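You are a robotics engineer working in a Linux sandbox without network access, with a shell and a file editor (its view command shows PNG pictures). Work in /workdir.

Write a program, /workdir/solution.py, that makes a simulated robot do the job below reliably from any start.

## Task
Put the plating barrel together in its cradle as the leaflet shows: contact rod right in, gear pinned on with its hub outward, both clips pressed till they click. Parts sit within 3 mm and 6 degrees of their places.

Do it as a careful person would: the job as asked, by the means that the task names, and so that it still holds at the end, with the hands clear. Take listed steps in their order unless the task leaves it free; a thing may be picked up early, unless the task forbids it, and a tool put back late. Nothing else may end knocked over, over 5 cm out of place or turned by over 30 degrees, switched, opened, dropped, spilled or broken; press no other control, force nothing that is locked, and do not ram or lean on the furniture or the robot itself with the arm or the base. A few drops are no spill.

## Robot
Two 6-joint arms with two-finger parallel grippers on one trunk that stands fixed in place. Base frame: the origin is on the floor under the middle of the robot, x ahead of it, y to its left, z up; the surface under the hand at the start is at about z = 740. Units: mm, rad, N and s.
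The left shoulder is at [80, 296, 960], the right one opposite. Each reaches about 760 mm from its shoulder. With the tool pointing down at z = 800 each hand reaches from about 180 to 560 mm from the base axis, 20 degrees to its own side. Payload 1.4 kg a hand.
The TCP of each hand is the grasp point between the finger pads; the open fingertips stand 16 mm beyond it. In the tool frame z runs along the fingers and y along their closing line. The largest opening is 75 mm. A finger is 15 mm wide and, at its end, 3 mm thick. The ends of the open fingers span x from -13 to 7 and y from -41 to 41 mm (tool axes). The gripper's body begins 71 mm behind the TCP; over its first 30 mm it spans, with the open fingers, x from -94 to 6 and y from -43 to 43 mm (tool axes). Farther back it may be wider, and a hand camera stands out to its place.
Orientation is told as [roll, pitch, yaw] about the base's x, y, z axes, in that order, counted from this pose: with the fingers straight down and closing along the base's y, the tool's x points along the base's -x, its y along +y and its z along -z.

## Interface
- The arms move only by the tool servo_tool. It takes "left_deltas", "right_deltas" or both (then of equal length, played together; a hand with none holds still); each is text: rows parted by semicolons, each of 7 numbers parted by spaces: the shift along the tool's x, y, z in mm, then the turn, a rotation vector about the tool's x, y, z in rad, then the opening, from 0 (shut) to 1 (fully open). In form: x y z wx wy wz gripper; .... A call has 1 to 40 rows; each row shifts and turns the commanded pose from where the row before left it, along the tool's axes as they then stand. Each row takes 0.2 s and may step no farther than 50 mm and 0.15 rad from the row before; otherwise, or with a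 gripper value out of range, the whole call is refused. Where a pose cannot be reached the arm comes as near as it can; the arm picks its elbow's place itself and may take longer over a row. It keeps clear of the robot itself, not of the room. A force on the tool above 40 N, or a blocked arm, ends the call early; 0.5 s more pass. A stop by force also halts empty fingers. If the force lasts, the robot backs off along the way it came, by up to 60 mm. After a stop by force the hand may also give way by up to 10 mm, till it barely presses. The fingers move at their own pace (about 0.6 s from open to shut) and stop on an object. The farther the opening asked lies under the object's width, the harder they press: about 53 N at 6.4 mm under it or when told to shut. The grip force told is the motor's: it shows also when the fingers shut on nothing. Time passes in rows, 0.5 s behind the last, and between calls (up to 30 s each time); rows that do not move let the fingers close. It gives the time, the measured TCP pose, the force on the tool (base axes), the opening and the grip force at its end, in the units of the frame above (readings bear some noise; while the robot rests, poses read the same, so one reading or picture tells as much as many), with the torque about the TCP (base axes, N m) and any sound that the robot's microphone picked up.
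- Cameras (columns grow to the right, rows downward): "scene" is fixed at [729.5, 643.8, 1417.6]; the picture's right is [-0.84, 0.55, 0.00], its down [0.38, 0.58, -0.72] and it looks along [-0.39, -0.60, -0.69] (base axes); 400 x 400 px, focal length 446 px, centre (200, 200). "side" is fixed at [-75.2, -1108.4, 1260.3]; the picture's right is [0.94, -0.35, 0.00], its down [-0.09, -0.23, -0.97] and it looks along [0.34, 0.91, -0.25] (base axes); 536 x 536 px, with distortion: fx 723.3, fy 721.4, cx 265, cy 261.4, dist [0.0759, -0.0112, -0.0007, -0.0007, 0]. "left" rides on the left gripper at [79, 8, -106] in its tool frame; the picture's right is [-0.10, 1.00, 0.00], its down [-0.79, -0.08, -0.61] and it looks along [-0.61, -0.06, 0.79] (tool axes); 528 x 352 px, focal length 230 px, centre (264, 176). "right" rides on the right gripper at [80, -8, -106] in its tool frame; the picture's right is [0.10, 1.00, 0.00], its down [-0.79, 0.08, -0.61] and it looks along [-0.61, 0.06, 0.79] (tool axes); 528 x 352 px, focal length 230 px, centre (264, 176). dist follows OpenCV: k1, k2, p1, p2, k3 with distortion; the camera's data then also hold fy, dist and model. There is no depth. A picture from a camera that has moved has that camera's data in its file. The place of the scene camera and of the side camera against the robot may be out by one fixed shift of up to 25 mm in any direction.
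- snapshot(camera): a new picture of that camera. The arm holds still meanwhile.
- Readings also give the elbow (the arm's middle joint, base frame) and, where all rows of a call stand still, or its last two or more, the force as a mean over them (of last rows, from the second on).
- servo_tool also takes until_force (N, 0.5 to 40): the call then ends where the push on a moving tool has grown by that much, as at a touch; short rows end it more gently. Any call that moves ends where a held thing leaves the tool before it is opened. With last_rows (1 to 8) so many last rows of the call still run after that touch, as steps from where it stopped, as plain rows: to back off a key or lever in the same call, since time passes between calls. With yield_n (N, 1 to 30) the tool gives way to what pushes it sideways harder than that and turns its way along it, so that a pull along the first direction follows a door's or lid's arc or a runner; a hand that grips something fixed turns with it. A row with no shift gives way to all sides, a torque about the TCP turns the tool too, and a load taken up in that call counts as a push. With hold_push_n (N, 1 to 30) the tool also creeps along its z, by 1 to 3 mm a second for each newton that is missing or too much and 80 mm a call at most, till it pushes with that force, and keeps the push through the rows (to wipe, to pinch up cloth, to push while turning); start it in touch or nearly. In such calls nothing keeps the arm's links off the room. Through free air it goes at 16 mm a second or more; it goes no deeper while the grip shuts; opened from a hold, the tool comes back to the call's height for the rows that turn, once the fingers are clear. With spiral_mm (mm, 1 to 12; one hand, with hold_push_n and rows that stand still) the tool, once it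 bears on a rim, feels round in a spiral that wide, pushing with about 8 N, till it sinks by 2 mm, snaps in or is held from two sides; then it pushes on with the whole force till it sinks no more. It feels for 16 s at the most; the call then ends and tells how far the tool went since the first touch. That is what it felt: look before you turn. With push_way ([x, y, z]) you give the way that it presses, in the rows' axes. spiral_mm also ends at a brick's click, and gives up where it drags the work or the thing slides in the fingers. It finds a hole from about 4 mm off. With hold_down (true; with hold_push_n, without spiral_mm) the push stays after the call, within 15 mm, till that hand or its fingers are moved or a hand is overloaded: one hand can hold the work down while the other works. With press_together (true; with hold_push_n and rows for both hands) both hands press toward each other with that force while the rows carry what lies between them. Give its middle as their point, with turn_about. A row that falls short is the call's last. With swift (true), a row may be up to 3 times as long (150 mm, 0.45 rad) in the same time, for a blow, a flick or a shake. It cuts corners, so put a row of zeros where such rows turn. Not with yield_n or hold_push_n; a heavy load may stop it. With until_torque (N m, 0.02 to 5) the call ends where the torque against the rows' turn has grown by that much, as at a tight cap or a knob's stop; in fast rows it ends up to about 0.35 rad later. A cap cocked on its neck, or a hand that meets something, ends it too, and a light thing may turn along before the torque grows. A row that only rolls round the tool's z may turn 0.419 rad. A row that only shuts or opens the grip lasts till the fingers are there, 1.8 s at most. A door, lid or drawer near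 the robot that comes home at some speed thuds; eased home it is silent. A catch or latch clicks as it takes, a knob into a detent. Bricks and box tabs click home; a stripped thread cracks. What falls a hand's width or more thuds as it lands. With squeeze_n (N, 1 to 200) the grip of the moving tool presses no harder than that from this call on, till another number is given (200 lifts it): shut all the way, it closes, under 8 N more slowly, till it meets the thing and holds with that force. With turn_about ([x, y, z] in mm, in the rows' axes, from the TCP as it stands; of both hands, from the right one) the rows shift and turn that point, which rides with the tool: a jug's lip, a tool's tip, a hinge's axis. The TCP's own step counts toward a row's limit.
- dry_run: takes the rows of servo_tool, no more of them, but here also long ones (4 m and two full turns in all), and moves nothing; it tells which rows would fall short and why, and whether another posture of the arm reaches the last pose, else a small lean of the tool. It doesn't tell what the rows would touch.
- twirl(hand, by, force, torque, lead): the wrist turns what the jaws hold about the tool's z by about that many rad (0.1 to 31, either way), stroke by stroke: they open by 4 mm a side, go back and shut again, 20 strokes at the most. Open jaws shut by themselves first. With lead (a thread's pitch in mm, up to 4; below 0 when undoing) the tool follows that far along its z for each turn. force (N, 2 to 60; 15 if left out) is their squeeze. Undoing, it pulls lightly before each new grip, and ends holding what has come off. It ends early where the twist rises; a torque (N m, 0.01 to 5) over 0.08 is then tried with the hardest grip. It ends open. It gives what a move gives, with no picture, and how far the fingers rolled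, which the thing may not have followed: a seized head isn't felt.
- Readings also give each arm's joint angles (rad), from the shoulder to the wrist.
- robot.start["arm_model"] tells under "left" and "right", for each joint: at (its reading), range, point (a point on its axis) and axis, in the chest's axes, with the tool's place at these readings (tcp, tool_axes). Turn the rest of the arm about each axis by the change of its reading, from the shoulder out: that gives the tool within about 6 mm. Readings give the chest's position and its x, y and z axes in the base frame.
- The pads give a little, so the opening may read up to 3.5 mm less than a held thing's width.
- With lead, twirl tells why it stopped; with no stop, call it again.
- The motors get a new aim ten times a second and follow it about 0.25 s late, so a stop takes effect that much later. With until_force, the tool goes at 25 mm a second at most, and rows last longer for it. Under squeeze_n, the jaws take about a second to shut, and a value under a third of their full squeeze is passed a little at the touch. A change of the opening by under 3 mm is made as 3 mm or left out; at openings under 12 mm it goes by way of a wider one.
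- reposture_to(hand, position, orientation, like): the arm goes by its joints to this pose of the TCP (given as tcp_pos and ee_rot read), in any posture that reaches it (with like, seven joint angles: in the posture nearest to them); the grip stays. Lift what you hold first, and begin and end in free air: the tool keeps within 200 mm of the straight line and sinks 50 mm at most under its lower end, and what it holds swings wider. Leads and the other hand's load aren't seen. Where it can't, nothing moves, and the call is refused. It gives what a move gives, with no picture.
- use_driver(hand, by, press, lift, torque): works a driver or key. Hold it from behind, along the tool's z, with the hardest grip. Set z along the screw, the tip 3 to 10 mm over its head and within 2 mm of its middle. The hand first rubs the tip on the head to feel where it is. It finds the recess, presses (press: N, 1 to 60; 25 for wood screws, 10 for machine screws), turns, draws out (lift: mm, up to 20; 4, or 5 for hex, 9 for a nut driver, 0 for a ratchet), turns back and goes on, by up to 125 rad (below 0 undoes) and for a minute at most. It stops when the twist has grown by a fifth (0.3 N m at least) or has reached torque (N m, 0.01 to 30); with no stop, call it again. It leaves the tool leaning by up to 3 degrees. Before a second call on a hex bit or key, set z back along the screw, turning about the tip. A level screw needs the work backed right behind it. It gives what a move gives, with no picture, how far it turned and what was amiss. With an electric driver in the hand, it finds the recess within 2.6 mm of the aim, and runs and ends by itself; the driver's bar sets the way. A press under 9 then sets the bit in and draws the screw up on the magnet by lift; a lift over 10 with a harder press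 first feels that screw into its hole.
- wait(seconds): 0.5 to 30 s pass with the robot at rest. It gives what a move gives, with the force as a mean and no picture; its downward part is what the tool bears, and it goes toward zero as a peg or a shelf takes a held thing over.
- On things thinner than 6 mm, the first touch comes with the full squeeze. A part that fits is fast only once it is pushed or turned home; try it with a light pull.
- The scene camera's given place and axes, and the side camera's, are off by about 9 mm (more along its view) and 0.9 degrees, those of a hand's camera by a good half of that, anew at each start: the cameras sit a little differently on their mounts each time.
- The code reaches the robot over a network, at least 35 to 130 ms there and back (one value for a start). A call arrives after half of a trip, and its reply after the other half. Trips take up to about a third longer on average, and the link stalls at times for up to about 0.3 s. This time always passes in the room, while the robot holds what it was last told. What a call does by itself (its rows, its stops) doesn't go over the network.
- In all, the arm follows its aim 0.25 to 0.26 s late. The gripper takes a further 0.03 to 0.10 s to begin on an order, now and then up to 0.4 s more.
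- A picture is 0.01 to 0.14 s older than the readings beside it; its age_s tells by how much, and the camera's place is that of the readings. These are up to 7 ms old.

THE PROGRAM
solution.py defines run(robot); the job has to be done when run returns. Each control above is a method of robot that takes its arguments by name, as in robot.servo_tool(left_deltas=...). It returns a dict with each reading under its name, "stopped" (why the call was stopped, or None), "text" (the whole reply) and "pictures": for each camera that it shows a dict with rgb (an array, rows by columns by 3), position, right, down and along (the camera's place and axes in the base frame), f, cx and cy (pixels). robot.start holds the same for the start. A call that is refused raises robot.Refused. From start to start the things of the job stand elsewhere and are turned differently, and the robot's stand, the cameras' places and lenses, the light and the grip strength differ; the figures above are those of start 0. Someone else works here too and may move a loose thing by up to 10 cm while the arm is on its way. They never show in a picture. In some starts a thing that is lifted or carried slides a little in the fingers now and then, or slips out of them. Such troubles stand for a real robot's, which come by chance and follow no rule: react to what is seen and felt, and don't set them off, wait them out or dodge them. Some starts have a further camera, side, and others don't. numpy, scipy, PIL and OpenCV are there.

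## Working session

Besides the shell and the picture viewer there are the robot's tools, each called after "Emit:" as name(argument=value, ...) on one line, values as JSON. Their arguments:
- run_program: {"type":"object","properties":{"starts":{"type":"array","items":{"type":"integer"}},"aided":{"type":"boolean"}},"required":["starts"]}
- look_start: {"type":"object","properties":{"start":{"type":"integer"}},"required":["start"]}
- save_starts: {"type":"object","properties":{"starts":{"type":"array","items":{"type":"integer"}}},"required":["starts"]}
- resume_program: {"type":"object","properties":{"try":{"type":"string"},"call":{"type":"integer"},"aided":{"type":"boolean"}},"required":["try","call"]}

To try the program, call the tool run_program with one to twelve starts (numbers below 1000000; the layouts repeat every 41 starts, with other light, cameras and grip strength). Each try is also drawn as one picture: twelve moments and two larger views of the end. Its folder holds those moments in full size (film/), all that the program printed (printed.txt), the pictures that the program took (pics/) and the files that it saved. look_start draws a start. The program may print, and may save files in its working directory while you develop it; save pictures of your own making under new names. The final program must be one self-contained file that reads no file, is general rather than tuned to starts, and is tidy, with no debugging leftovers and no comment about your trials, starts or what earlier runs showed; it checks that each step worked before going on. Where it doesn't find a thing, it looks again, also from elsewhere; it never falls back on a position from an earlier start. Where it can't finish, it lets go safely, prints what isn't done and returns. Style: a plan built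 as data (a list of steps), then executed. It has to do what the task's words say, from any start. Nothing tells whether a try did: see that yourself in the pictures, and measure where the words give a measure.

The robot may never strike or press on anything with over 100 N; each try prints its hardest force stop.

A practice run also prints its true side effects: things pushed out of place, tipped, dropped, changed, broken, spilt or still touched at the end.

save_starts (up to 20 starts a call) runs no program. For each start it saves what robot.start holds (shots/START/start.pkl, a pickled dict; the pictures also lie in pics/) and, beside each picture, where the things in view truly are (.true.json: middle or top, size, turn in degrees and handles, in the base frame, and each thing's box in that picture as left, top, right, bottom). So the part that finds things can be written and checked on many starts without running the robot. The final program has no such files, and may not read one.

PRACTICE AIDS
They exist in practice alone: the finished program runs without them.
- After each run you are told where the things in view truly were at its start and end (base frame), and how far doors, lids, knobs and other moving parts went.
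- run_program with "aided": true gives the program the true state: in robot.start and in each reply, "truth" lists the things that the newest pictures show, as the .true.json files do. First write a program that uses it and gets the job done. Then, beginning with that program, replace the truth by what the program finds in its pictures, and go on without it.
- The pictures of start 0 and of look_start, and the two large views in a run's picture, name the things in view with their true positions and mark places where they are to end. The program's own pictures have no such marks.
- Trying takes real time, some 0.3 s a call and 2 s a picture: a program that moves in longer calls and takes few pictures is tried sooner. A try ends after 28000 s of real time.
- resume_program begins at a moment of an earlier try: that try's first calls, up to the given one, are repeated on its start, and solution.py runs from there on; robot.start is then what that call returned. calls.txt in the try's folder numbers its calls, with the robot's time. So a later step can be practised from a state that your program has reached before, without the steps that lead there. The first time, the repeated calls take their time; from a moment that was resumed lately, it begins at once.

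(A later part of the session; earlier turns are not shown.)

```bash
cd /workdir; cat src/h_plan.py src/i_handle.py
```

```text
# ---------------------------------------------------------------- choosing hands and grips

@dataclass(eq=False)
class Choice:
    merit: float
    arm: Arm
    grip: int             # the number of one of the part's grips
    goal: np.ndarray      # the part's pose: in the drum's frame for a seat, in the room's for the table


class Planner(Looker):
    HOVER = 26.0    # the distance from the mouth to which parts are carried
    OVERRUN = 4.0   # the room that fingers need beyond the seat, lest they bear the push for a click themselves
    SPARE = 11.0    # by so much the fingers are opened wider than a part

    def fitness(self, arm, ways, widths, but, close, daring=0):
        """How well the arm can go through each row of tool poses; minus infinity where it cannot."""
        if len(ways) > 300:
            halves = zip(np.array_split(ways, 2), np.array_split(widths, 2))
            return np.concatenate([self.fitness(arm, *half, but, close, daring) for half in halves])
        postures, reach = arm.reach(ways)
        reach, merits = reach.min(1), np.full(len(ways), -np.inf)
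        good = (reach > 0.07) & (np.abs(np.diff(postures, axis=1)).max((1, 2)) < 0.7) & (postures[..., 2].min(1) > -1.2)
        for width in np.unique(widths[good]):
            some = np.flatnonzero(good & (widths == width))
            some = some[self.room(arm, postures[some], width, but=but, alone=True, daring=daring).min(1) > 0.3]
            wide = self.room(arm, postures[some], width, but=(*but, *close), alone=True).min(1)
            merits[some] = 0.6 + 0.45 * np.log(np.minimum(1, reach[some] / 0.3)) + 0.1 * np.minimum(wide, 10) + 0.25 * np.minimum(wide, 0)
        return merits

    def on_the_table(self, arm, thing, tools, widths):
        """The fitness of tool poses for taking the thing up, or for setting it down."""
        ways = shift(0, 0, np.array([0, 15, thing.lift])) @ tools[:, None]
        return self.fitness(arm, ways, widths + self.SPARE, [thing], ["table", thing.kind.name + " holder"], 3)

    def at_the_seat(self, arm, thing, step):
        """For each grip the best fitness for putting the part in, and the seat's turn that gives it."""
        kind = thing.kind
        seats = step.seat @ kind.turns
        usable = np.flatnonzero(np.isfinite(kind.shorts))
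        depths = np.linspace(kind.shorts[usable] - self.OVERRUN * step.clicks, step.entry + self.HOVER, 3).T
        ways = self.drum @ shift(-depths[..., None] * step.way) @ (seats[:, None] @ kind.grips[usable])[:, :, None]
        ways = ways.reshape(-1, 3, 4, 4)
        close = ["drum"] + [other for other in self.things if other.state == "placed"]
        merits = np.full((len(seats), len(kind.grips)), -np.inf)
        merits[:, usable] = self.fitness(arm, ways, np.tile(kind.widths[usable] + 7, len(seats)), [thing], close).reshape(len(seats), -1)
        return merits.max(0), seats[merits.argmax(0)]

    def choose(self, thing, step):
        """The best hand and grip to put the thing in; else to set it down where one will do. True for the former."""
        kind = thing.kind
        options = [(arm, self.on_the_table(arm, thing, thing.pose @ kind.grips, kind.widths) - kind.costs - thing.shunned,
                    *self.at_the_seat(arm, thing, step)) for arm in self.arms.values()]
        choices = []
        for arm, taking, placing, seats in options:
            merits = taking + placing + self.random.normal(0, 0.02, len(taking))
            k = merits.argmax()
            choices.append(Choice(merits[k], arm, k, seats[k]))
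        direct = max(choices, key=lambda choice: choice.merit)
        if direct.merit > 0.3:
            return direct, True
        detour = self.detour(thing, options)
        if detour.merit > direct.merit + 0.8 and (thing.detours < 2 or direct.merit == -np.inf):
            return detour, False
        return direct, True

    def free_places(self, thing, rest, count):
        """Poses on the table, in front of the drum or beside it, well away from other things."""
        draw = self.random.uniform
        poses = (self.drum @ shift(draw(-140, 100, 3000), draw(-300, 280, 3000), -68) @ spin(2, draw(-np.pi, np.pi, 3000))
                 @ shift(-put(rest, thing.kind.middle) * [1, 1, 0]) @ rest)
        inside = put(inv(self.drum) @ poses, thing.kind.balls[:, :3])
        free = clearance_at(poses, thing.kind.balls, self.obstacles([thing])) > 18
        return poses[free & (inside[..., 0].min(1) > -155) & (inside[..., 1].max(1) < 295)][:count]

    def detour(self, thing, options):
        """A way to set the thing down elsewhere, so that it can be taken anew and put in."""
        kind, best = thing.kind, Choice(-np.inf, None, 0, None)

        def few(merits, rest, count):
            merits = np.where(lowest(rest @ kind.grips, hand_balls(30)) > 0.3, merits, -np.inf)
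            merits += self.random.normal(0, 0.25, len(merits))
            return [k for k in np.argsort(-merits)[:count] if merits[k] > -np.inf]

        def best_for(arm, poses, grips, merits):
            pose, grip = combos(np.arange(len(poses)), np.array(grips, int))
            table = self.on_the_table(arm, thing, poses[pose] @ kind.grips[grip], kind.widths[grip]) + merits[grip]
            table = table.reshape(len(poses), -1)
            return table.max(1), np.array(grips)[table.argmax(1)]

        for rest in kind.rests[bool(kind.holder):]:
            poses = self.free_places(thing, rest, 200)
            again = np.full(len(poses), -np.inf)
            for arm, _, placing, _ in options:
                grips = few(placing - kind.costs, rest, 24)
                if grips and len(poses):
                    again = np.maximum(again, best_for(arm, poses, grips, placing - kind.costs)[0])
            poses, again = poses[again > -np.inf], again[again > -np.inf]
            for arm, taking, _, _ in options:
                grips = few(taking, rest, 24)
                if grips and len(poses):
                    merits, grips = best_for(arm, poses, grips, taking)
                    merits = np.minimum(merits, again) + 0.2 * again
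                    k = merits.argmax()
                    if merits[k] > best.merit:
                        best = Choice(merits[k], arm, grips[k], poses[k])
        return best


# ---------------------------------------------------------------- taking parts up and setting them down

class Handler(Planner):
    PADS = np.array([0.0, 0.0, 10.0])

    def back_out(self, arm):
        """Leave a tight place by the straight way that was noted on going in."""
        way_out, arm.way_out = arm.way_out, None
        if way_out is not None:
            way = between(arm.frames(arm.aimed)[-1], way_out, 12)
            for tool in way[arm.reach(way)[1] > 0.02][-1:]:
                self.glide(arm, tool)

    def relax(self, arm):
        """Stop pressing on anything."""
        arm.trim = np.zeros(6)
        self.follow(arm, np.array([arm.posture]), rest=1)

    def lower(self, arm, tool, heights):
        """Come down to a pose by way of these heights; gives how far above it the hand was held up."""
        self.aim(arm, shift(0, 0, heights[0]) @ tool, self.PADS, 2)
        for height in heights[1:]:
            goal = shift(0, 0, height) @ tool
            self.glide(arm, goal, rest=0)
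            lag = -self.miss(arm, goal, self.PADS)[2]
            if lag + 0.5 * arm.force[2] > 5.3:
                break
            self.correct(arm, goal, self.PADS, self.miss(arm, goal, self.PADS, EZ))
        return height + lag

    def confirm(self, arm, thing):
        """Measure a part's pose once more, with the hand that is about to come down to it."""
        kind, sight = thing.kind, self.snap(arm)
        covers = sight.covers(self.in_the_way([thing]))
        mark, pose = sight.judge(kind, thing.pose, covers, 6)
        pose = sight.tell_apart(kind, pose, covers)
        far, turn = gap(pose, thing.pose)
        if mark < 0.2 or far > 8 or turn > 0.3:
            thing.trust *= 0.5
            self.scan(sight, [kind])
            raise Trouble(f"the {kind.name} is not where it was")
        thing.pose = pose
        return pose

    def rake(self, thing):
        """Draw a part that no hand can take toward the open table with the shut fingertips, rising lest it jam."""
        draw, count, was, fingers = self.random.uniform, 40000, thing.pose, hand_balls(0)[len(PALM):]
        anchor, astray = put(was, thing.kind.anchor), self.random.normal(0, 0.5, count)
        headings = spin(2, astray)[:, :3, :3] @ unit((put(self.drum, (-60, -230, 0)) - anchor) * [1, 1, 0])
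        backs, heights = draw(10, 10 + 0.5 * thing.kind.size, (count, 1)), draw(1.5, 7, count)
        turns = spin(2, draw(-1.2, 1.2, count)) @ spin(1, -draw(0.2, 1.05, count)) @ spin(2, draw(-2.1, 2.1, count)) @ DOWN
        starts = shift(anchor - backs * headings) @ turns @ shift(0, 0, -16)
        starts[:, 2, 3] += TABLE + heights - lowest(starts, fingers * [1, 1, 1, 0])
        good = clearance_at(starts, fingers, [(thing.kind.shape, was, 0)], 5.0) > 0
        ways = np.stack([shift(0, 0, LIFT) @ starts, starts, shift((backs + 25) * headings + 12 * EZ) @ starts], 1)[good]
        gains = (5 * np.cos(astray) - backs[:, 0] / 20 - heights / 4)[good]
        merits = [self.fitness(arm, ways, np.zeros(len(ways)), [thing], ["table"]) + gains for arm in self.arms.values()]
        hand, k = np.unravel_index(np.argmax(merits), np.shape(merits))
        if merits[hand][k] > -np.inf:
            arm = self.arms[HANDS[hand]]
            self.take(arm)
            self.travel(arm, arm.reach(ways[k, 0])[0])
            arm.way_out, start, end = shift((self.confirm(arm, thing) - was)[:3, 3]) @ ways[k]
            self.grip(arm, 0)
            self.lower(arm, start, (20, 13, 7, 3, 0))
            arm.way_out, thing.pose = shift(0, 0, 30) @ end, shift(20 * headings[good][k]) @ thing.pose
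            self.glide(arm, end, 3)
            self.back_out(arm)

    def take_up(self, thing, choice):
        arm, kind = choice.arm, thing.kind
        grip, width = kind.grips[choice.grip], kind.widths[choice.grip]
        above = arm.reach(shift(0, 0, LIFT) @ thing.pose @ grip)[0]
        self.take(arm)
        arm.opening = next((wide for wide in (75, 60, 45) if wide > width + self.SPARE
                            and self.room(arm, above[None], wide, but=[thing])[0] > 6), width + self.SPARE)
        self.travel(arm, above)
        pose = self.confirm(arm, thing)
        tool = shift(0, 0, -0.8) @ pose @ grip
        arm.opening, arm.way_out = width + self.SPARE, shift(0, 0, thing.lift) @ tool
        far, turn = gap(kind.grips[:, None], kind.turns @ grip)
        thing.shunned = thing.shunned + (0.4 / (1 + (far / 4) ** 2 + (turn / 0.3) ** 2)).max(1)
        if self.lower(arm, tool, (20, 13, 7, 3, 0)) > 4.5:
            raise Trouble(f"the fingers met something above the {kind.name}")
        x, _, z = inv(grip)[:3, :3] @ inv(pose)[:3, :3] @ self.miss(arm, pose @ grip, self.PADS)
        self.grip(arm, 0)
        thing.moved = True
        if not (max(width - 4.5, 1.5) < arm.width < width + 2.5 or np.isinf(kind.shorts[choice.grip]) and 1.2 < arm.width < 53):
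            self.grip(arm, max(width + self.SPARE, arm.width + 6))
            raise Trouble(f"the fingers missed the {kind.name}")
        thing.state, arm.thing, arm.held, arm.gripped = "held", thing, shift(x, 0, z) @ inv(grip), arm.width
        self.back_out(arm)
        thing.lift = LIFT

    def hold(self, arm, along, turn):
        """What is known of a part that may have slid and turned so far along the pads, in its own frame."""
        return turned(sure(along, 0.5, along, 0.012, turn, 0.012), shift(-self.PADS) @ arm.held)

    def fit_held(self, sight, arm, view, covers, prior, unsure=EXACT):
        """Fit a held part where it is thought to be, and where it may have slid. Gives mark, fit and the prior used.

        unsure is what is known of the hand's own pose in this picture.
        """
        kind, tool = arm.thing.kind, view @ inv(arm.held)
        x, z, turn = combos(np.arange(-9, 9.1, 1.5), np.arange(-6, 12.1, 1.5), np.arange(-0.4, 0.41, 0.025))
        slides = tool @ shift(x, 0, z) @ about(self.PADS, spin(1, turn)) @ inv(tool)
        tries = [(view, prior)] + [(guess, chained(prior, self.hold(arm, 4, 0.15)))
                                   for guess in sight.picture.search(kind.shape, view, slides, covers)]
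        fits = [Fit(kind.shape, sight.picture, covers, guess, view, chained(known, unsure), BLURS) for guess, known in tries]
        marks = np.array([sight.rate(kind, fit, covers) for fit in fits])
        best = np.argmax(np.r_[1.3 * marks[0] + 0.03, marks[1:]])
        return marks[best], fits[best], tries[best][1]

    def see_held(self, sight):
        """Bring the part's pose in the hand up to date; false if it is not seen, or not where it was."""
        arm, before = sight.arm, sight.arm.held
        mark, fit, _ = self.fit_held(sight, arm, inv(arm.mount) @ arm.held, sight.covers(self.in_the_way(), 0.0),
                                     self.hold(arm, 1.1, 0.015))
        if mark > 0.2:
            arm.held = arm.mount @ fit.pose
        return mark > 0.2 and np.linalg.norm(put(arm.held, arm.thing.kind.tip) - put(before, arm.thing.kind.tip)) < 2.8

    def let_go(self, arm, state, trust):
        """Open the fingers as far as there is room, and back out; the part stays where it is."""
        thing = arm.thing
        self.relax(arm)
        opening = next((arm.width + spare for spare in (20, 15, 11)
                        if self.room(arm, arm.posture[None], arm.width + spare + 3, but=[thing, "table"])[0] > 0), arm.width + 7)
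        thing.pose, thing.state, thing.trust, arm.thing = arm.tool() @ arm.held, state, trust, None
        self.grip(arm, opening)
        self.back_out(arm)

    def set_down(self, arm, pose):
        self.travel(arm, arm.reach(shift(0, 0, LIFT) @ pose @ inv(arm.held))[0])
        if arm.thing.kind.plain:
            self.see_held(self.snap(arm))
        tool = shift(0, 0, -1) @ pose @ inv(arm.held)
        arm.way_out = shift(0, 0, LIFT) @ tool
        for aside in (0, 2.2, -2.2):
            if self.lower(arm, tool @ shift(0, aside, 0), (37, 31, 25, 19, 13, 7, 3, 0)) < 12:
                break
        self.let_go(arm, "loose", 0.4)

    def put_away(self, arm):
        """Set the held part down where it came from, or else on a free place that suits the hold, if need be tilted."""
        thing, kind = arm.thing, arm.thing.kind
        poses = np.concatenate([self.free_places(thing, rest, 400) for rest in kind.rests[bool(kind.holder):]])
        origin = self.fixtures.get(kind.name + " holder", (None, thing.pose))[1]
        poses = np.concatenate([[origin], poses @ kind.turns[self.random.integers(len(kind.turns), size=len(poses))]])
        tilts = np.r_[0, self.random.choice((0, 0, 0, -0.3, 0.3, -0.6, 0.6), len(poses) - 1)]
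        poses = poses @ inv(arm.held) @ spin(1, tilts) @ arm.held
        poses[1:, 2, 3] += TABLE - put(poses[1:], np.vstack(kind.shape.hulls))[..., 2].min(1)
        merits = self.on_the_table(arm, thing, poses @ inv(arm.held), np.full(len(poses), arm.gripped)) - 4 * np.abs(tilts)
        if merits.max() == -np.inf:
            raise Trouble(f"there is no place to set the {kind.name} down")
        thing.detours += 1
        merits[0] += 1.5 - 0.6 * thing.detours if origin[2, 3] < TABLE + 50 else -1
        self.set_down(arm, poses[merits.argmax()])

    def recover(self):
        """After trouble: note what was lost, and bring the hands into free air."""
        reply = self.robot.wait(seconds=0.8)
        for arm in self.arms.values():
            arm.read(reply)
            if arm.emptied:
                thing, arm.thing = arm.thing, None
                fallen = put(arm.tool() @ arm.held, thing.kind.middle)
                thing.pose, thing.state, thing.trust = shift(fallen[0], fallen[1], TABLE) @ thing.kind.rests[-1], "loose", 0.0
        for arm in sorted(self.arms.values(), key=lambda arm: bool(arm.thing)):
            try:
                self.back_out(arm)
                if self.other(arm).thing:
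                    self.park(arm)
            except Trouble as trouble:
                print(trouble)
```

```bash
cd /workdir; cat src/j_assemble.py; cat dev/mk.sh dev/x4.py dev/x6.py dev/rec.py
```

```text
# ---------------------------------------------------------------- putting parts in

@dataclass(eq=False)
class Course:
    """The straight way on which a hand brings what it holds, or its fingertips, to a step's seat."""

    arm: Arm
    step: Step
    seat: np.ndarray          # where the held frame ends, in the drum's frame
    tip: np.ndarray           # the point that leads, in the held frame
    drum: np.ndarray          # the drum's pose as this hand last saw it
    known: np.ndarray = None  # and what is known of that
    watched: bool = False     # whether the other hand has seen it
    aside: np.ndarray = 0.0   # how far beside the way it feels
    told: float = 0.0         # the depth last commanded

    def tool(self, depth):
        return self.drum @ shift(self.aside - np.multiply.outer(depth, self.step.way)) @ self.seat @ inv(self.arm.held)

    @property
    def point(self):
        return put(self.arm.held, self.tip)

    @property
    def way(self):
        return self.drum[:3, :3] @ self.step.way

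    @property
    def reached(self):
        return (put(self.tool(0), self.point) - put(self.arm.tool(), self.point)) @ self.way

    @property
    def push(self):
        return -self.arm.force @ self.way

    @property
    def strain(self):
        """The push, and how far the hand trails its command, in one figure."""
        return self.push + 0.5 * (self.reached - self.told + self.arm.trim[:3] @ self.way)


class Assembler(Handler):
    TRIES = 8
    GRAIN = sure(0.3, 0.3, 0.3, 0.003, 0.003, 0.003)    # no picture tells a pose more finely
    DEPTH = sure(0.1, 0.1, 2.5, 0.015, 0.015, 0.001)    # nor this finely along its line of sight
    ENOUGH = 1.3                                        # the doubt with which a tip is brought to its mouth
    FEELERS = ((1, 0), (-1, 0), (0, 1), (0, -1), (2, 0), (-2, 0), (0, 2), (0, -2), (1, 1), (-1, -1), (-1, 1), (1, -1))

    def __init__(self, robot):
        super().__init__(robot)
        self.done = {}

    def see_drum(self, sight, step):
        """The drum's frame as this picture shows it, and what is known of that."""
        held = [(arm.thing.kind.shape, arm.tool() @ arm.held) for arm in self.arms.values() if arm.thing]
        held += [(gripper_shape(arm.side, arm.width), arm.tool()) for arm in self.arms.values() if arm is not sight.arm]
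        covers = sight.covers(self.in_the_way(["drum"]) + held, 0.8)
        drum, known = self.drum, sure(2, 2, 2, 0.01, 0.01, 0.01)
        for reach, prior in ((4, known), (12, known / 6)):
            fit = sight.fit(DRUM, self.drum, covers, prior, reach)
            if fit.quality > 0.25 + reach / 200 and fit.amount > 7 * reach:
                drum, known = sight.camera @ fit.pose, prior + chained(fit.information, self.GRAIN)
                break
        return self.by_ribs(sight, step, drum, held) if step.clicks else drum, known

    def by_ribs(self, sight, step, drum, held):
        """Shift the drum's frame till a clip's seat lies between the door's ribs, seen by where their red ends."""
        x, y, side = combos(np.arange(-20, 21, 2), RIBS, (-1, 1))
        facing = side * (put(inv(drum), sight.camera[:3, 3])[1] - y) > 0
        edges, outward = put(drum, np.c_[x, y + 1.4 * side, 58.2 - 2 * facing]), np.outer(side, drum[:3, 1])
        clips = [(CLIP.shape, drum @ inv(self.drum) @ thing.pose) for done, thing in self.done.items() if done.clicks]
        weights = sight.shows(edges + outward, sight.covers(held + clips, 1.2)) * np.where(y * step.seat[1, 3] > 0, 1, 0.15)
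        shifts = np.arange(-5, 5.1, 0.2)

        def redness(out):
            points = put(inv(sight.camera), edges + out * outward + shifts[:, None, None] * drum[:3, 1])
            return sight.picture.at(sight.picture.chroma[..., 0], sight.picture.project(points)).clip(max=0.7) @ weights

        fall = (redness(-0.9) - redness(0.9)) / max(weights.sum(), 12)
        peak = np.maximum(0, fall - 0.6 * fall.max())
        return drum @ shift(0, shifts @ peak / peak.sum(), 0) if fall.max() > 0.08 else drum

    def watch(self, course):
        """Let the other hand see, from two sides, how the held part stands to the drum; corrects both by that."""
        arm, step, kind = course.arm, course.step, course.arm.thing.kind
        part = first = inv(course.drum) @ arm.tool() @ arm.held
        hold, frame_known = self.hold(arm, 2.5, 0.035), turned(course.known, part)
        known = chained(hold, frame_known)
        target, closing = put(arm.tool() @ arm.held, kind.tip), arm.tool()[:3, 1]
        taken = []

        def liking(directions):
            if taken:
                return -((directions @ np.transpose(taken)) ** 2).max(1) - 0.5 * (directions @ step.way) ** 2
            return np.abs(directions @ closing) + 0.4 * np.minimum(directions[:, 2], 0.5)

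        for _ in range(4):
            if len(taken) > 1 and doubt(known, kind.tip, step.way @ part[:3, :3]) < self.ENOUGH:
                break
            sight = self.look_at(target, (170, 270), liking)
            if sight is None:
                break
            drum, unsure = self.see_drum(sight, step)
            view = inv(sight.camera) @ drum @ part
            unsure = chained(turned(unsure, part), turned(self.DEPTH, inv(sightline(put(view, kind.middle))) @ view))
            others = [(shape, drum @ inv(self.drum) @ pose) for shape, pose in self.in_the_way()]
            covers = sight.covers(others + [(gripper_shape(arm.side, arm.width), drum @ part @ inv(arm.held))], 1.5)
            mark, fit, prior = self.fit_held(sight, arm, view, covers, known, unsure)
            if mark > 0.25:
                if prior is not known:
                    hold = self.hold(arm, 5, 0.15)
                part = part @ twist(np.linalg.solve(prior, chained(prior, unsure) @ untwist(inv(view) @ fit.pose)))
                known = prior + chained(fit.information, unsure, self.GRAIN)
                taken.append(unit(sight.camera[:3, 3] - target))
        arm.held = arm.held @ twist(np.linalg.solve(hold, chained(hold, frame_known) @ untwist(inv(first) @ part)))
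        course.drum = arm.tool() @ arm.held @ inv(part)
        self.park(self.other(arm))

    def measure(self, course):
        """Bring the hold and the drum's pose up to date with the hand's own camera; false if that leaves doubt."""
        sight, thing = self.snap(course.arm), course.arm.thing
        steady = thing and thing.kind.plain and self.see_held(sight)
        course.drum, course.known = self.see_drum(sight, course.step)
        mouth = put(course.seat, course.tip) - course.step.entry * course.step.way
        return steady and doubt(course.known, mouth, course.step.way) < self.ENOUGH

    def move(self, course, depth, tries=0, *free):
        course.told = depth
        if tries:
            self.aim(course.arm, course.tool(depth), course.point, tries, *free)
        else:
            self.glide(course.arm, course.tool(depth), rest=0)

    def line_up(self, course, short, doubtful):
        """Measure close before the mouth, and come into line with it."""
        arm, step = course.arm, course.step
        self.move(course, step.entry + 13, 1)
        course.watched = not self.measure(course) or doubtful
        if course.watched:
            self.watch(course)
        postures, reach = arm.reach(course.tool(np.linspace(short, step.entry, 3)))
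        if reach.min() < 0.02 or self.room(arm, postures, arm.width, but=[arm.thing], alone=True).min() < -4:
            raise Trouble(f"the {step.kind.name} has slid in the fingers")
        if not course.watched:
            self.move(course, step.entry + 7, 2, course.way, 2)
            course.drum, course.known = self.see_drum(self.snap(arm), step)
        self.move(course, step.entry + 5.5, 4, course.way, 2)

    def advance(self, course, end):
        """Go on in strides to a depth, unless something holds the hand up or pushes it aside; gives the way left."""
        arm, step = course.arm, course.step
        while course.reached > end:
            guided = course.reached < step.entry - step.throat
            self.move(course, course.told - (np.clip(course.reached - end, 2.5, 8) if guided else 2.5))
            inside = course.reached < step.entry - 3
            if course.strain > (10.5 if guided else 7):
                break
            miss = self.miss(arm, course.tool(course.told), course.point, course.way)
            if inside and np.linalg.norm(miss) > 3.8 + guided:
                break
            self.correct(arm, course.tool(course.told), course.point, miss, 1.8 * inside)
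        return course.reached - end

    def bear(self, course, force):
        """Push along the way, from where the hand has got to."""
        arm = course.arm
        goal = arm.pressing(course.tool(course.reached), course.point, force * course.way)
        self.follow(arm, thread([arm.aimed, goal.clip(LOW + 0.01, HIGH - 0.01)], ease(2)), rest=0)

    def push_home(self, course):
        """Push with the step's force; false if a click was due and did not come."""
        step = course.step
        if step.clicks:
            if not course.watched:
                self.measure(course)
            self.move(course, 4, 4, course.way, 2)
            self.advance(course, 2)
        for force in np.arange(4, step.force + 5, 2.5):
            if course.push > step.force or course.reached < -12 or step.clicks and self.clicked:
                break
            self.bear(course, force)
        self.relax(course.arm)
        return self.clicked or not step.clicks

    def rub(self, course):
        """Rub a plate that is held up to and fro along its slot; true if it then sinks."""
        before, swing = course.reached, np.outer(np.sin(np.arange(1, 13) * np.pi / 6), course.drum[:3, 0])
        for reach in (3, 4.5, -6):
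            self.follow(course.arm, course.arm.reach(shift(reach * swing) @ course.tool(course.told))[0], rest=0)
            if course.reached < before - 2:
                return True
            if np.linalg.norm(self.miss(course.arm, course.tool(course.told), course.point, course.way)) > 5:
                break
        return False

    def feel_in(self, course, short, tries):
        """Advance to the seat and push the part home, or stop short of it; wherever it is held up, try to the side."""
        step, stuck, self.clicked = course.step, np.inf, False
        near, near_enough = np.minimum((4, 9), step.entry / 3)
        while self.advance(course, short + near) > near_enough - near or not (short or self.push_home(course)):
            if step.slotted and self.rub(course):
                continue
            if max(course.reached, 0) < stuck - 3.5:
                stuck = max(course.reached, 0)
                x, y = step.plays[int(stuck < step.entry - 4.5)]
                feelers = dict.fromkeys((i * x, j * y) for i, j in self.FEELERS)
                untried = [course.aside + a * EX + b * np.cross(EX, step.way) for a, b in feelers if a or b][:tries]
            if not untried:
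                return False
            course.aside = untried.pop(0)
            self.move(course, stuck + 5.5, 1, course.way)
        return True

    def in_line(self, course):
        """Whether the hand's camera shows the part on the line of its slot, and not beside it."""
        part = inv(self.see_drum(self.snap(course.arm), course.step)[0]) @ course.arm.tool() @ course.arm.held
        return abs(put(part, course.step.kind.heel[0])[1] - course.seat[1, 3]) < 3.2

    def put_in(self, arm, step, seat, short):
        """Bring the held part to its seat, or as near as its grip allows, and let go."""
        course, hover = Course(arm, step, seat, step.kind.tip, self.drum), step.entry + self.HOVER
        self.travel(arm, arm.reach(course.tool(hover))[0])
        for attempt in range(3):
            course.aside, arm.way_out = np.zeros(3), course.tool(hover)
            self.line_up(course, short, attempt > 0)
            if self.feel_in(course, short, 6 + 3 * attempt) and (not step.slotted or self.in_line(course)):
                arm.way_out = course.tool(max(short + 32, min(step.entry, 45)))
                self.let_go(arm, "placed", 1.0)
                return
            arm.trim = np.zeros(6)
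            self.move(course, step.entry + 9)
        raise Trouble(f"the {step.kind.name} would not go in")

    def inspect(self, step, thing):
        """Look at a part that was put in; gives its pose in the drum's frame, or None if it is not seen there."""
        kind = step.kind
        highest = put(self.drum @ step.seat, np.vstack(kind.shape.hulls))[:, 2].max()
        top = np.r_[put(self.drum @ step.seat, kind.heel[0])[:2], highest + 2]
        sight = self.look_at(top, (150, 200), lambda directions: np.abs(directions) @ step.view, [thing])
        if sight is None:
            return None
        drum = self.see_drum(sight, step)[0]
        others = [(DRUM, drum)] + [(other.kind.shape, drum @ inv(self.drum) @ other.pose)
                                   for other in self.done.values() if other is not thing]
        covers, back = sight.covers(others, -0.3), inv(sight.camera) @ drum
        prior = turned(sure(*(0.9 + 3 * np.abs(step.way)), 0.03, 0.03, 0.03), frame(step.seat[:3, :3], np.zeros(3)))
        guesses = [shift(-depth * step.way) @ step.seat for depth in np.arange(0, min(step.entry + 5, 64), 3.0)]
        views = back @ np.array(guesses + [step.seat @ move for move in step.ajar])
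        fits = [Fit(kind.shape, sight.picture, covers, view, view, prior, (2, 1.2, 0.7, 0.5)) for view in views]
        marks = [sight.rate(kind, fit, covers) * (1.1 if fit is fits[0] else 1) for fit in fits]
        return inv(back) @ fits[np.argmax(marks)].pose if max(marks) > 0.2 else None

    def press(self, step, thing, depth):
        """Push a part home with the fingertips."""
        heel, opening = step.kind.heel
        rolls, leans = combos(np.arange(24) * 15 * DEG, np.arange(-42, 73, 6) * DEG)
        facing = frame(np.c_[EX, np.cross(step.way, EX), step.way], put(step.seat, heel))
        seats = facing @ spin(2, rolls) @ spin(1, -leans)
        holds = shift(np.where(leans > 0, 7.0, -6.5) * np.minimum(1, np.abs(leans) / 0.1), 0, 16.2)
        ways = self.drum @ shift(-np.outer([0, depth + 4, depth + self.HOVER], step.way)) @ (seats @ inv(holds))[:, None]
        close = ["drum"] + list(self.done.values())
        merits = [self.fitness(arm, ways, np.full(len(ways), opening), [thing], close) - np.abs(leans - 0.2)
                  for arm in self.arms.values()]
        hand, k = np.unravel_index(np.argmax(merits), (2, len(ways)))
        if merits[hand][k] == -np.inf:
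            raise Trouble(f"no hand can press the {step.kind.name}")
        arm = self.arms[HANDS[hand]]
        course = Course(arm, step, seats[k], np.zeros(3), self.drum)
        self.take(arm)
        arm.opening, arm.held = opening, holds[k]
        arm.way_out = course.tool(depth + self.HOVER)
        self.travel(arm, arm.reach(arm.way_out)[0])
< truncated lines 275-304 >
...state, thing.trust, thing.lift = "loose", 0.4, max(LIFT, step.entry + 15)
        raise Trouble(f"the {step.kind.name} is not in its place")

    def carry_out(self, step):
        thing = None
        for _ in range(self.TRIES):
            try:
                for arm in self.arms.values():
                    if arm.thing:
                        self.put_away(arm)
                while thing is None or thing.state != "placed":
                    thing = self.locate(step.kind)
                    choice, direct = self.choose(thing, step)
                    if choice.merit == -np.inf:
                        self.rake(thing)
                        raise Trouble(f"no hand could take the {step.kind.name} where it lay")
                    self.take_up(thing, choice)
                    if direct:
                        self.put_in(choice.arm, step, choice.goal, step.kind.shorts[choice.grip])
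                    else:
                        thing.detours += 1
                        self.set_down(choice.arm, choice.goal)
                        thing.shunned = 0.0
                if not step.clicks:
                    self.settle(step, thing)
                self.done[step] = thing
                return
            except TROUBLES as trouble:
                print(f"{step.name}: {trouble}")
                self.recover()
        raise Trouble(f"gave up on the {step.kind.name}")

    def finish(self):
        """Set down what is still held and take the hands away."""
        for arm in self.arms.values():
            for _ in range(2):
                try:
                    if arm.thing:
                        self.put_away(arm)
                    self.park(arm)
                    break
                except TROUBLES as trouble:
                    print(trouble)
                    self.recover()


def run(robot):
    assembler = Assembler(robot)
    try:
        assembler.survey()
        for step in PLAN:
            assembler.carry_out(step)
    except TROUBLES as trouble:
        print(trouble)
    assembler.finish()
    undone = [step.name for step in PLAN if step not in assembler.done]
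    print("Not done: " + "; ".join(undone) if undone else "The barrel is put together.")
#!/bin/bash
# usage: mk.sh extra.py  -> dev build of solution.py
cd /workdir; cat src/*.py dev/rec.py "$@" > solution.py; python -m py_compile solution.py
# development only: traces
_run=run;_T0=_tm.process_time();_KN={BAFFLE:'baffle plate',ROD:'contact rod',GEAR:'drive gear',PIN:'lock pin',DOOR:'barrel door',CLIP:'door clip'}
_F=[];_Fi=Fit.__init__
def _fi(s,shape,pictures,covers,*a):
    _Fi(s,shape,pictures,covers,*a);s.shape,s.covers,s.picture=shape,covers,pictures;_F.append(s);_F[:]=[f for f in _F[-60:] if f.picture is pictures]
    if shape is not DRUM and len(getattr(pictures,'fits',range(99)))<20: pictures.fits.append(s)
Fit.__init__=_fi
def _log(s,*a):
    with open('trace.txt','a') as f: print('%3d %4.0fs'%(len(s.robot.log),s.robot.t),*a,file=f)
def _over(s,sight,tag,pick):
    L=[f for f in _F if f.picture is sight.picture and pick(f)]
    if L:
        f=L[-1];s.robot.note(tag=tag,pic=sight.n,px=sight.picture.outline(f.shape,f.pose,f.covers)[1].astype(np.float32),q=f.quality,view=f.pose);return f
def _v(x,n=1): return '['+' '.join('%.*f'%(n,a) for a in x)+']'
def _d(A,B): x=untwist(inv(A)@B);return _v(x[:3])+_v(x[3:]/DEG)
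_As=Assembler
class Assembler(_As):
    def snap(s,arm):
        g=super().snap(arm);g.n=len(s.robot.log)-1;s.last=g;g.fits=g.picture.fits=[];getattr(s,'watched',[]).append(g);del getattr(s,'watched',[])[:-4]
        s.robot.note(tag='snap',pic=g.n,hand=arm.hand,posture=g.posture,width=g.width,errors=arm.errors,mount=arm.mount,cast=arm.cast,drum=s.drum,held=arm.held if arm.thing else None,
            things=[(KINDS.index(t.kind),t.pose,t.trust,t.state) for t in s.things],fixtures={k:v[1] for k,v in s.fixtures.items()});return g
    def err(s,t):
        T=s.robot.truth
        if t.pose is None or _KN[t.kind] not in T or 'barrel drum' not in T: return ''
        if not hasattr(s,'off'): s.off=s.drum[:3,3]-(np.array(T['barrel drum'][0]['centre'])+[0,13,-6])
        return min((t.middle-s.off-np.r_[x['centre'],750][:3] for x in T[_KN[t.kind]]),key=np.linalg.norm).round(1)
    def find_leaflet(s): super().find_leaflet();s.qs=_v([g.drum.quality if g.drum else 0 for g in s.sights[2:]],2)
    def survey(s):
        super().survey();_log(s,'survey cpu %.0f'%(_tm.process_time()-_T0),'drum',_v(s.drum[:3,3]),'leaflet',s.fixtures['leaflet'][0] is LEAFLET,_v((inv(s.drum)@s.fixtures['leaflet'][1])[:2,3],0),'q',s.qs,'cast',[_v(a.cast,2) for a in s.arms.values()])
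        for t in s.things: _log(s,'  ',t.kind.name,'%.2f'%t.trust,'' if t.pose is None else _v(put(inv(s.drum),t.middle),0),s.err(t))
    def locate(s,kind):
        t=super().locate(kind);_log(s,'locate',kind.name,'%.2f'%t.trust,_v(put(inv(s.drum),t.middle),0),s.err(t));_over(s,t.sight,'locate',lambda f:np.allclose(t.sight.camera@f.pose,t.pose));return t
    def choose(s,t,step):
        c,d=super().choose(t,step);k=t.kind;T=t.pose@k.grips[c.grip]
        _log(s,'choose',c.arm.hand,'direct' if d else 'detour','merit %.1f width %.0f lean %.0f spot'%(c.merit,k.widths[c.grip],np.degrees(np.arcsin(-T[2,0]))),'cpu %.0f'%(_tm.process_time()-_T0));s.cur=t;s.was=t.pose;return c,d
    def lower(s,arm,tool,hs):
        point=s.PADS
        if not arm.thing:
            f=_over(s,s.last,'pregrasp',lambda f:np.allclose(s.last.camera@f.pose,s.cur.pose));_log(s,' pregrasp q %.2f'%(f.quality if f else 0),_d(s.was,s.cur.pose),s.err(s.cur))
        h=super().lower(arm,tool,hs);_log(s,' lower %.1f'%h,'miss',_v(s.miss(arm,tool,point)),'F',_v(arm.force,0));return h
    def grip(s,arm,o,**k): super().grip(arm,o,**k);_log(s,' grip %.0f -> %.1f'%(o,arm.width))
    def see_held(s,g):
        a=g.arm;H=a.held;r=super().see_held(g);f=_over(s,g,'held',lambda f:np.allclose(a.mount@f.pose,a.held));k=a.thing.kind;m=f.quality if f else 0
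        _log(s,' held %.2f'%m,'tip',_v(put(a.held,k.tip)-put(H,k.tip)),'turn',_v(untwist(a.held@inv(H))[3:]/DEG),'w %.1f'%a.width,'' if r else 'DOUBT');return r
    def by_ribs(s,g,step,drum,held):
        D=super().by_ribs(g,step,drum,held);s.ribs='ribs %.1f'%(inv(drum)@D)[1,3];return D
    def see_drum(s,g,step):
        s.ribs='';D,K=super().see_drum(g,step);L=[f for f in _F if f.picture is g.picture and f.shape is DRUM];f=max(L,key=lambda f:f.quality*min(1,f.amount/100)**.5);_over(s,g,'drum',lambda x:x is f)
        p=put(step.seat,step.kind.tip)-step.entry*step.way
        _log(s,' drum %.2f/%.0f'%(f.quality,f.amount),s.ribs,'mouth',_v(put(D,p)-put(s.drum,p)),_v(untwist(inv(s.drum)@D)[3:]/DEG));s.D=D;return D,K
    def true(s,c):
        T={};k=c.step.kind
        for t in s.robot.log[s.last.n][2].get('truth') or []: T.setdefault(t['name'],[]).append(t)
        if _KN[k] not in T or 'barrel drum' not in T or not c.arm.thing: return ''
        est=put(inv(c.drum)@c.arm.tool()@c.arm.held,k.middle);o=np.array(T['barrel drum'][0]['centre'])+[0,13,-6]
        return 'ERR '+_v(min((est-(np.r_[t['centre'],0][:3]-o) for t in T[_KN[k]]),key=np.linalg.norm))
    def measure(s,c):
        r=super().measure(c);_log(s,' measured',bool(r),s.true(c));return r
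    def move(s,c,depth,tries=0,*a):
        n=len(s.robot.log);super().move(c,depth,tries,*a);m=s.miss(c.arm,c.tool(depth),c.point)
        t='%.0f:%.1f%s%s'%(depth,c.reached,_v(np.delete(-m,np.abs(c.way).argmax())),'F%.0f'%c.push)+('*' if s.robot.log[-1][2].get('heard') else '')
        if hasattr(s,'rows'): s.rows.append(t)
        else: _log(s,'  move',t,'x%d'%(len(s.robot.log)-n),'aside',_v(np.zeros(3)+c.aside),'trim',_v(c.arm.trim[:3]))
    def bear(s,c,f):
        super().bear(c,f);m=s.miss(c.arm,c.tool(0),c.point);s.rows.append('f%.0f:%.1f%s%s'%(f,c.reached,_v(np.delete(-m,np.abs(c.way).argmax())),_v(c.arm.force,0))+('*' if s.robot.log[-1][2].get('heard') else ''))
    def _rows(s,name,f,*a):
        old=s.__dict__.get('rows');s.rows=[];r=None
        try: r=f(*a);return r
        finally:
            rows=s.rows;del s.rows
            if old is not None: s.rows=old
            _log(s,' '+name,(r<=0) if name=='advance' and r is not None else r,' '.join(rows if len(rows)<14 else rows[:8]+['..']+rows[-4:]))
    def advance(s,*a): return s._rows('advance',super().advance,*a)
    def rub(s,c):
        n=len(s.robot.log);b=c.reached;r=super().rub(c);_log(s,' rub',r,'x%d'%(len(s.robot.log)-n),'%.1f -> %.1f'%(b,c.reached),'F%.0f'%c.push,_v(-s.miss(c.arm,c.tool(c.told),c.point)[:2]));return r
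    def push_home(s,*a): return s._rows('push',super().push_home,*a)
    def in_line(s,c):
        r=super().in_line(c);_log(s,' in line',r,_v(put(inv(s.D)@c.arm.tool()@c.arm.held,c.step.kind.heel[0])));return r
    def rake(s,t):
        _log(s,'rake');s.cur=t;s.was=t.pose;super().rake(t);_log(s,'raked',_v(put(inv(s.drum),t.middle),0),[(_v(a.posture,2),_v(a.force,0)) for a in s.arms.values()])
    def put_away(s,a): _log(s,'put away');super().put_away(a)
    def inspect(s,step,t):
        d=super().inspect(step,t);g=s.last;back=inv(g.camera)@s.D;L=[f for f in _F if f.picture is g.picture and f.shape is step.kind.shape]
        if L:
            f=max(L,key=lambda f:f.quality*min(1,.4+g.paint(step.kind,f.pose,f.covers)[0]));_over(s,g,'inspect',lambda x:x is f);P=inv(back)@f.pose
            tr=[(np.round(np.array(x['centre'])+getattr(s,'off',0)-s.drum[:3,3],1).tolist(),x['yaw'],x.get('tilt')) for x in s.robot.truth.get(_KN[step.kind],[]) if len(x['centre'])==3]
            _log(s,'inspect',d is not None,'q %.2f'%f.quality,_v(P[:3,3]-step.seat[:3,3]),_v(untwist(P@inv(step.seat))[3:]/DEG),tr)
        return d
    def watch(s,c):
        a=c.arm;H=a.held;s.watched=[];P=inv(c.drum)@a.tool()@H;super().watch(c);k=c.step.kind;q=[];Q=inv(c.drum)@a.tool()@a.held
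        for g in s.watched:
            L=[f for f in g.fits if f.shape is k.shape];f=max(L,key=lambda f:f.quality*min(1,f.amount/100)**.5);q.append('%.2f/%.0f'%(f.quality,f.amount)+_v(unit(g.camera[:3,3]-put(a.tool()@H,k.tip))))
            s.robot.note(tag='watch',pic=g.n,px=g.picture.outline(f.shape,f.pose,f.covers)[1].astype(np.float32),q=f.quality,view=f.pose)
        _log(s,' watch',*q,'tip',_v(put(Q,k.tip)-put(P,k.tip)),'turn',_v(untwist(Q@inv(P))[3:]/DEG),s.true(c))
    def press(s,*a): _log(s,'press');super().press(*a)
    def recover(s):
        if 'where it was' in repr(__import__('sys').exc_info()[1]): _log(s,[('%.2f/%.0f'%(f.quality,f.amount),_d(s.was,s.last.camera@f.pose)) for f in s.last.fits[:5]])
        _log(s,'TROUBLE',repr(__import__('sys').exc_info()[1]));super().recover()
    def carry_out(s,step):
        k=PLAN.index(step)
        if k>=STOP: raise Trouble('stop')
        if step in s.done: return
        _log(s,'STEP',k,step.name)
        with open('state%d.pkl'%k,'wb') as f: _P(f).dump(({a:b for a,b in s.__dict__.items() if a not in('robot','last','watched','rows')},s.robot.truth))
        super().carry_out(step)
_ID=[*KINDS,*PLAN,DRUM,JIG,LEAFLET,BAFFLE.holder,ROD.holder]
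class _P(_pk.Pickler):
    def persistent_id(s,o):
        if isinstance(o,Sight): return 'none'
        if type(o) is Arm: return ('arm',o.hand,{k:v for k,v in o.__dict__.items()})
        if type(o) is Thing: return ('thing',id(o),dict(o.__dict__))
        for i,x in enumerate(_ID):
            if o is x: return i
        if type(o) is Shape: return ('shape',dict(o.__dict__))
class _U(_pk.Unpickler):
    seen={}
    def persistent_load(s,p):
        if p=='none': return None
        if isinstance(p,int): return _ID[p]
        if p[0]=='shape': o=Shape(1);o.__dict__.update(p[1]);return o
        if p[:2] not in s.seen:
            o=s.seen[p[:2]]=Arm(p[1],s.start) if p[0]=='arm' else Thing(None);o.__dict__.update(p[2])
        return s.seen[p[:2]]
def _resume(s):
    u=_U(open(RESUME,'rb'));u.start=s.robot._first;d,s.robot.truth=u.load();s.__dict__.update(d);s.sights=[]
    for a in s.arms.values(): a.read(s.robot.start);a.cast=tuple(a.cast)
STOP=99;RESUME=None
def run(robot):
    R=Rec(robot)
    if RESUME:
        R._first=_pk.load(open(RESUME.rsplit('/',1)[0]+'/log.pkl','rb'))['start'];R.start={**R._first,**{k:v for k,v in robot.start.items() if k!='pictures'}};Assembler.survey=_resume
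    try: _run(R)
    finally: R.save();print('t %.0f cpu %.0f MB %d'%(R.t,_tm.process_time()-_T0,__import__('resource').getrusage(0).ru_maxrss//1024))
# development only: opens the fingers once on the way with each part, to try the recovery
_A6=Assembler
class Assembler(_A6):
    def take_up(s,thing,choice):
        super().take_up(thing,choice)
        if s.todrop>0: s.todrop-=1;s.dropping=True
    def send(s,arm,poses):
        if getattr(s,'dropping',False) and arm.thing:
            s.dropping=False;g=np.random.default_rng(int(abs(s.drum[0,3])*1000)+len(s.robot.log))
            k=int(g.uniform(0.05,0.72)*len(poses));some=poses[max(0,k-36):k+3]
            if k>36: super().send(arm,poses[:k-36])
            o=np.zeros(len(some));o[-3:]=min(1,(arm.width+12)/75)
            rows=np.c_[untwist(inv(np.concatenate([[arm.told],some[:-1]]))@some),o]
            r=s.robot.servo_tool(**{arm.hand+'_deltas':';'.join(' '.join('%.6f'%v for v in row) for row in rows)});arm.read(r);arm.told=some[-1]
            P=arm.tool()@arm.held;_log(s,'DROP',arm.thing.kind.name,'at',_v(put(inv(s.drum)@P,arm.thing.kind.middle),0),'up',_v(P[2,:3]),r.get('heard'))
            s.robot.wait(seconds=1);super().send(arm,np.array([arm.told]*5));arm.forget_command();raise Trouble('still held')
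        super().send(arm,poses)
    def locate(s,kind):
        try: t=super().locate(kind)
        finally: _log(s,'  truth',[(x['centre'],x.get('yaw'),x.get('tilt')) for x in s.robot.truth.get(_KN[kind],[])])
        _log(s,'  up',_v(t.pose[2,:3]));return t
    def carry_out(s,step):
        k=PLAN.index(step);s.todrop=int(k in DROPS)
        if k in SKIP: return
        try: super().carry_out(step)
        except Trouble as t: print('GAVE UP',t);_log(s,'GAVE UP')
DROPS=range(7);SKIP=()
# development only: records every call
import pickle as _pk,time as _tm
np.set_printoptions(suppress=True,precision=2,linewidth=200)
class Rec:
    def __init__(s,robot):
        s._r=robot;s.start=robot.start;s.Refused=robot.Refused;s.log=[];s.notes=[];s.t=0;s.truth={};s._t(robot.start)
    def _t(s,r):
        names={t['name'] for t in r.get('truth') or []}
        for n in names:
            L=[t for t in r['truth'] if t['name']==n]
            if len(L)>=len(s.truth.get(n,[])): s.truth[n]=L
    def __getattr__(s,name):
        def call(**kw):
            r=getattr(s._r,name)(**kw);s.t=r.get('t',s.t);s._t(r)
            k=dict(r)
            if name!='snapshot': k.pop('pictures',None)
            s.log.append((name,kw,k));return r
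        return call
    def note(s,**kw): s.notes.append(dict(n=len(s.log),**kw))
    def save(s): _pk.dump(dict(start=s.start,log=s.log,notes=s.notes),open('log.pkl','wb'))
```

```bash
cd /workdir; sed -n 272,310p src/j_assemble.py; cat dev/sm.sh; cat dev/rp.py; cat dev/env.py; cat dev/ov.py
```

```text
        arm.opening, arm.held = opening, holds[k]
        arm.way_out = course.tool(depth + self.HOVER)
        self.travel(arm, arm.reach(arm.way_out)[0])
        self.measure(course)
        self.move(course, depth + 6, 3)
        self.advance(course, 3)
        self.push_home(course)
        self.back_out(arm)

    def settle(self, step, thing):
        """See that a part that was put in is home. If it isn't, press it, or else leave it to be taken anew."""
        pressed = 0
        for _ in range(6):
            pose = self.inspect(step, thing)
            if pose is None:
                continue
            thing.pose = self.drum @ pose
            points = np.vstack(step.kind.shape.hulls)
            off = put(step.seat, points) - put(pose, points)
            depths = off @ step.way - 0.9 * bool(pressed)
            ajar = np.linalg.norm(np.cross(off.mean(0), step.way)) > 3
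            tilt = np.linalg.norm(np.cross(untwist(pose @ inv(step.seat))[3:], step.way))
            if depths.mean() < 1.9 and depths.max() < 3.3 and tilt < 0.09 and not ajar:
                return
            if pressed == 3 or ajar and step.ajar:
                break
            if depths.mean() > 1:
                self.press(step, thing, depths.max())
                pressed += 1
        if pose is None:
            thing.state, thing.trust, thing.pose = "loose", 0.0, None
        elif step.way[2]:
            thing.state, thing.trust, thing.lift = "loose", 0.4, max(LIFT, step.entry + 15)
        raise Trouble(f"the {step.kind.name} is not in its place")

    def carry_out(self, step):
        thing = None
        for _ in range(self.TRIES):
            try:
#!/bin/bash
# per-step summary of runs: sm.sh 020
cd /workdir/runs; for d in $1_*; do echo -n "${d#*start}: "; awk '/STEP/{if(s!="")printf "%s| ",o; s=$4; o=substr("brgpdcc",$4+1,1)" "} /advance False/{o=o"a"} /push False/{o=o"P"} / rub /{o=o"r"} / watch /{o=o"w"} /s press/{o=o"p"} /TROUBLE/{o=o"T"} /choose.*detour/{o=o"d"} /s rake$/{o=o"K"} END{printf "%s  %s\n",o,$2}' $d/trace.txt; done
# replay: rebuilds the assembler's state at a logged picture
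exec(open('/workdir/dev/env.py').read())
_L={}
def load(d):
    if d not in _L: _L[d]=pickle.load(open((d if '/' in d else '/workdir/runs/'+d)+'/log.pkl','rb'))
    return _L[d]
class Dummy:
    def __init__(s,start): s.start=start
def state(d,i):
    L=load(d);snaps={n['pic']:n for n in L['notes'] if n.get('tag')=='snap'};i=max(k for k in snaps if k<=i);n=snaps[i]
    A=Assembler(Dummy(L['start']));A.drum=n['drum'];A.fixtures.pop('unknown')
    for h in HANDS:
        m=[x for k,x in snaps.items() if x['hand']==h];m=([x for x in m if x['pic']>=i] or m[-1:])[0] if h!=n['hand'] else n
        a=A.arms[h];a.errors,a.mount,a.cast=m['errors'],m['mount'],tuple(m['cast']);a.read([r for _,_,r in L['log'][:i+1] if 'left_ee_rot' in r][-1]);a.told=a.posture;a.opening=a.width
    for t,(k,p,tr,st) in zip(A.things,n['things']): t.pose,t.trust,t.state=p,tr,st
    sh={'drum':DRUM,'jig':JIG,'leaflet':LEAFLET,'baffle holder':BAFFLE.holder,'contact rod holder':ROD.holder}
    for k,v in n['fixtures'].items():
        if k in sh: A.fixtures[k]=(sh[k],v)
    a=A.arms[n['hand']]
    if n['held'] is not None: a.held=n['held'];a.thing=[t for t in A.things if t.state=='held'][0]
    for st,t in zip(PLAN,A.things):
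        if t.state=='placed': A.done[st]=t
    return A,Sight(a,L['log'][i][2]['pictures'][n['hand']])
def v(x,n=1): return '['+' '.join('%.*f'%(n,a) for a in x)+']'
def dd(A,B): x=untwist(inv(A)@B);return v(x[:3])+v(x[3:]/DEG)
def outl(g,shape,pose,covers=()): return g.picture.outline(shape,inv(g.camera)@pose,covers)[1]
def around(U,size,ratio=.8):
    c=(U.min(0)+U.max(0))/2;x0=int(np.clip(c[0]-size/2,0,528-size));h=min(352,int(size*ratio));y0=int(np.clip(c[1]-h/2,0,352-h));return (x0,y0,x0+size,y0+h)
import glob,pickle,sys,time,os
for f in sorted(glob.glob('/workdir/src/*.py')): exec(compile(open(f).read(),f,'exec'))
np.set_printoptions(suppress=True,precision=2,linewidth=200)
def draw(pic,items,sc=3,crop=None,gain=1.0):
    im=cv2.resize((255*(pic.rgb[...,::-1]/255)**(1/gain)).astype(np.uint8),None,fx=sc,fy=sc,interpolation=cv2.INTER_CUBIC)
    for U,col in items:
        for u in U: cv2.circle(im,tuple(np.round(((u+.5)*sc-.5)*16).astype(int)),12,col,-1,cv2.LINE_AA,4)
    if crop is not None: im=im[int(max(0,crop[1])*sc):int(crop[3]*sc),int(max(0,crop[0])*sc):int(crop[2]*sc)]
    return im
def tile(ims,cols,path='/workdir/v/m.png',labels=None):
    H=max(i.shape[0] for i in ims);W=max(i.shape[1] for i in ims);rows=(len(ims)+cols-1)//cols
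    M=np.zeros((rows*H,cols*W,3),np.uint8)
    for k,i in enumerate(ims):
        M[k//cols*H:k//cols*H+i.shape[0],k%cols*W:k%cols*W+i.shape[1]]=i
        if labels: cv2.putText(M,str(labels[k]),(k%cols*W+3,k//cols*H+14),0,0.5,(0,255,255),1)
    cv2.imwrite(path,M)
# usage: ov.py rundir  idx [idx...]   (log indexes of pictures, or tag:NAME[:from[:count]])
import sys;exec(open('/workdir/dev/env.py').read())
def load(d):
    d=d if '/' in d else '/workdir/runs/'+d
    return pickle.load(open(d+'/log.pkl','rb'))
COL=dict(locate=(0,255,0),pregrasp=(0,255,0),held=(0,255,0),drum=(255,0,255),door=(255,255,0),watch=(0,255,0),inspect=(0,255,0))
if __name__=='__main__':
    L=load(sys.argv[1]);snaps={n['pic']:n for n in L['notes'] if n.get('tag')=='snap'};ids=[];sc=None;size=None;raw=False;cols=None
    for a in sys.argv[2:]:
        if a.startswith('tag:'):
            p=a.split(':');x=sorted({n['pic'] for n in L['notes'] if n.get('tag')==p[1]});f=int(p[2]) if len(p)>2 else 0;ids+=[i for i in x if i>=f][:int(p[3]) if len(p)>3 else 99]
        elif a.startswith('w'): size=int(a[1:])
        elif a.startswith('c'): cols=int(a[1:])
        elif a=='raw': raw=True
        else: ids.append(max(i for i in snaps if i<=int(a)))
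    ims=[];lab=[];cols=cols or (2 if len(ids)<=4 else 3)
    for i in ids:
        pic=Picture(L['log'][i][2]['pictures'][snaps[i]['hand']]);N=[n for n in L['notes'] if n.get('pic')==i and 'px' in n]
        items=[] if raw else [(n['px'],COL.get(n['tag'],(0,255,0))) for n in N];crop=None;W=528
        if size and N:
            main=[n for n in N if n['tag']!='drum'] or N;c=(main[-1]['px'].min(0)+main[-1]['px'].max(0))/2 if len(main[-1]['px']) else np.array([264,176]);W=size
            x0=int(np.clip(c[0]-size/2,0,528-size));h=min(352,int(size*.8));y0=int(np.clip(c[1]-h/2,0,352-h));crop=(x0,y0,x0+size,y0+h)
        ims.append(draw(pic,items,1500/cols/W,crop,1.3));lab.append('%d %s '%(i,snaps[i]['hand'])+' '.join('%s %.2f'%(n['tag'],n['q']) for n in N))
    tile(ims,cols,labels=lab)
```

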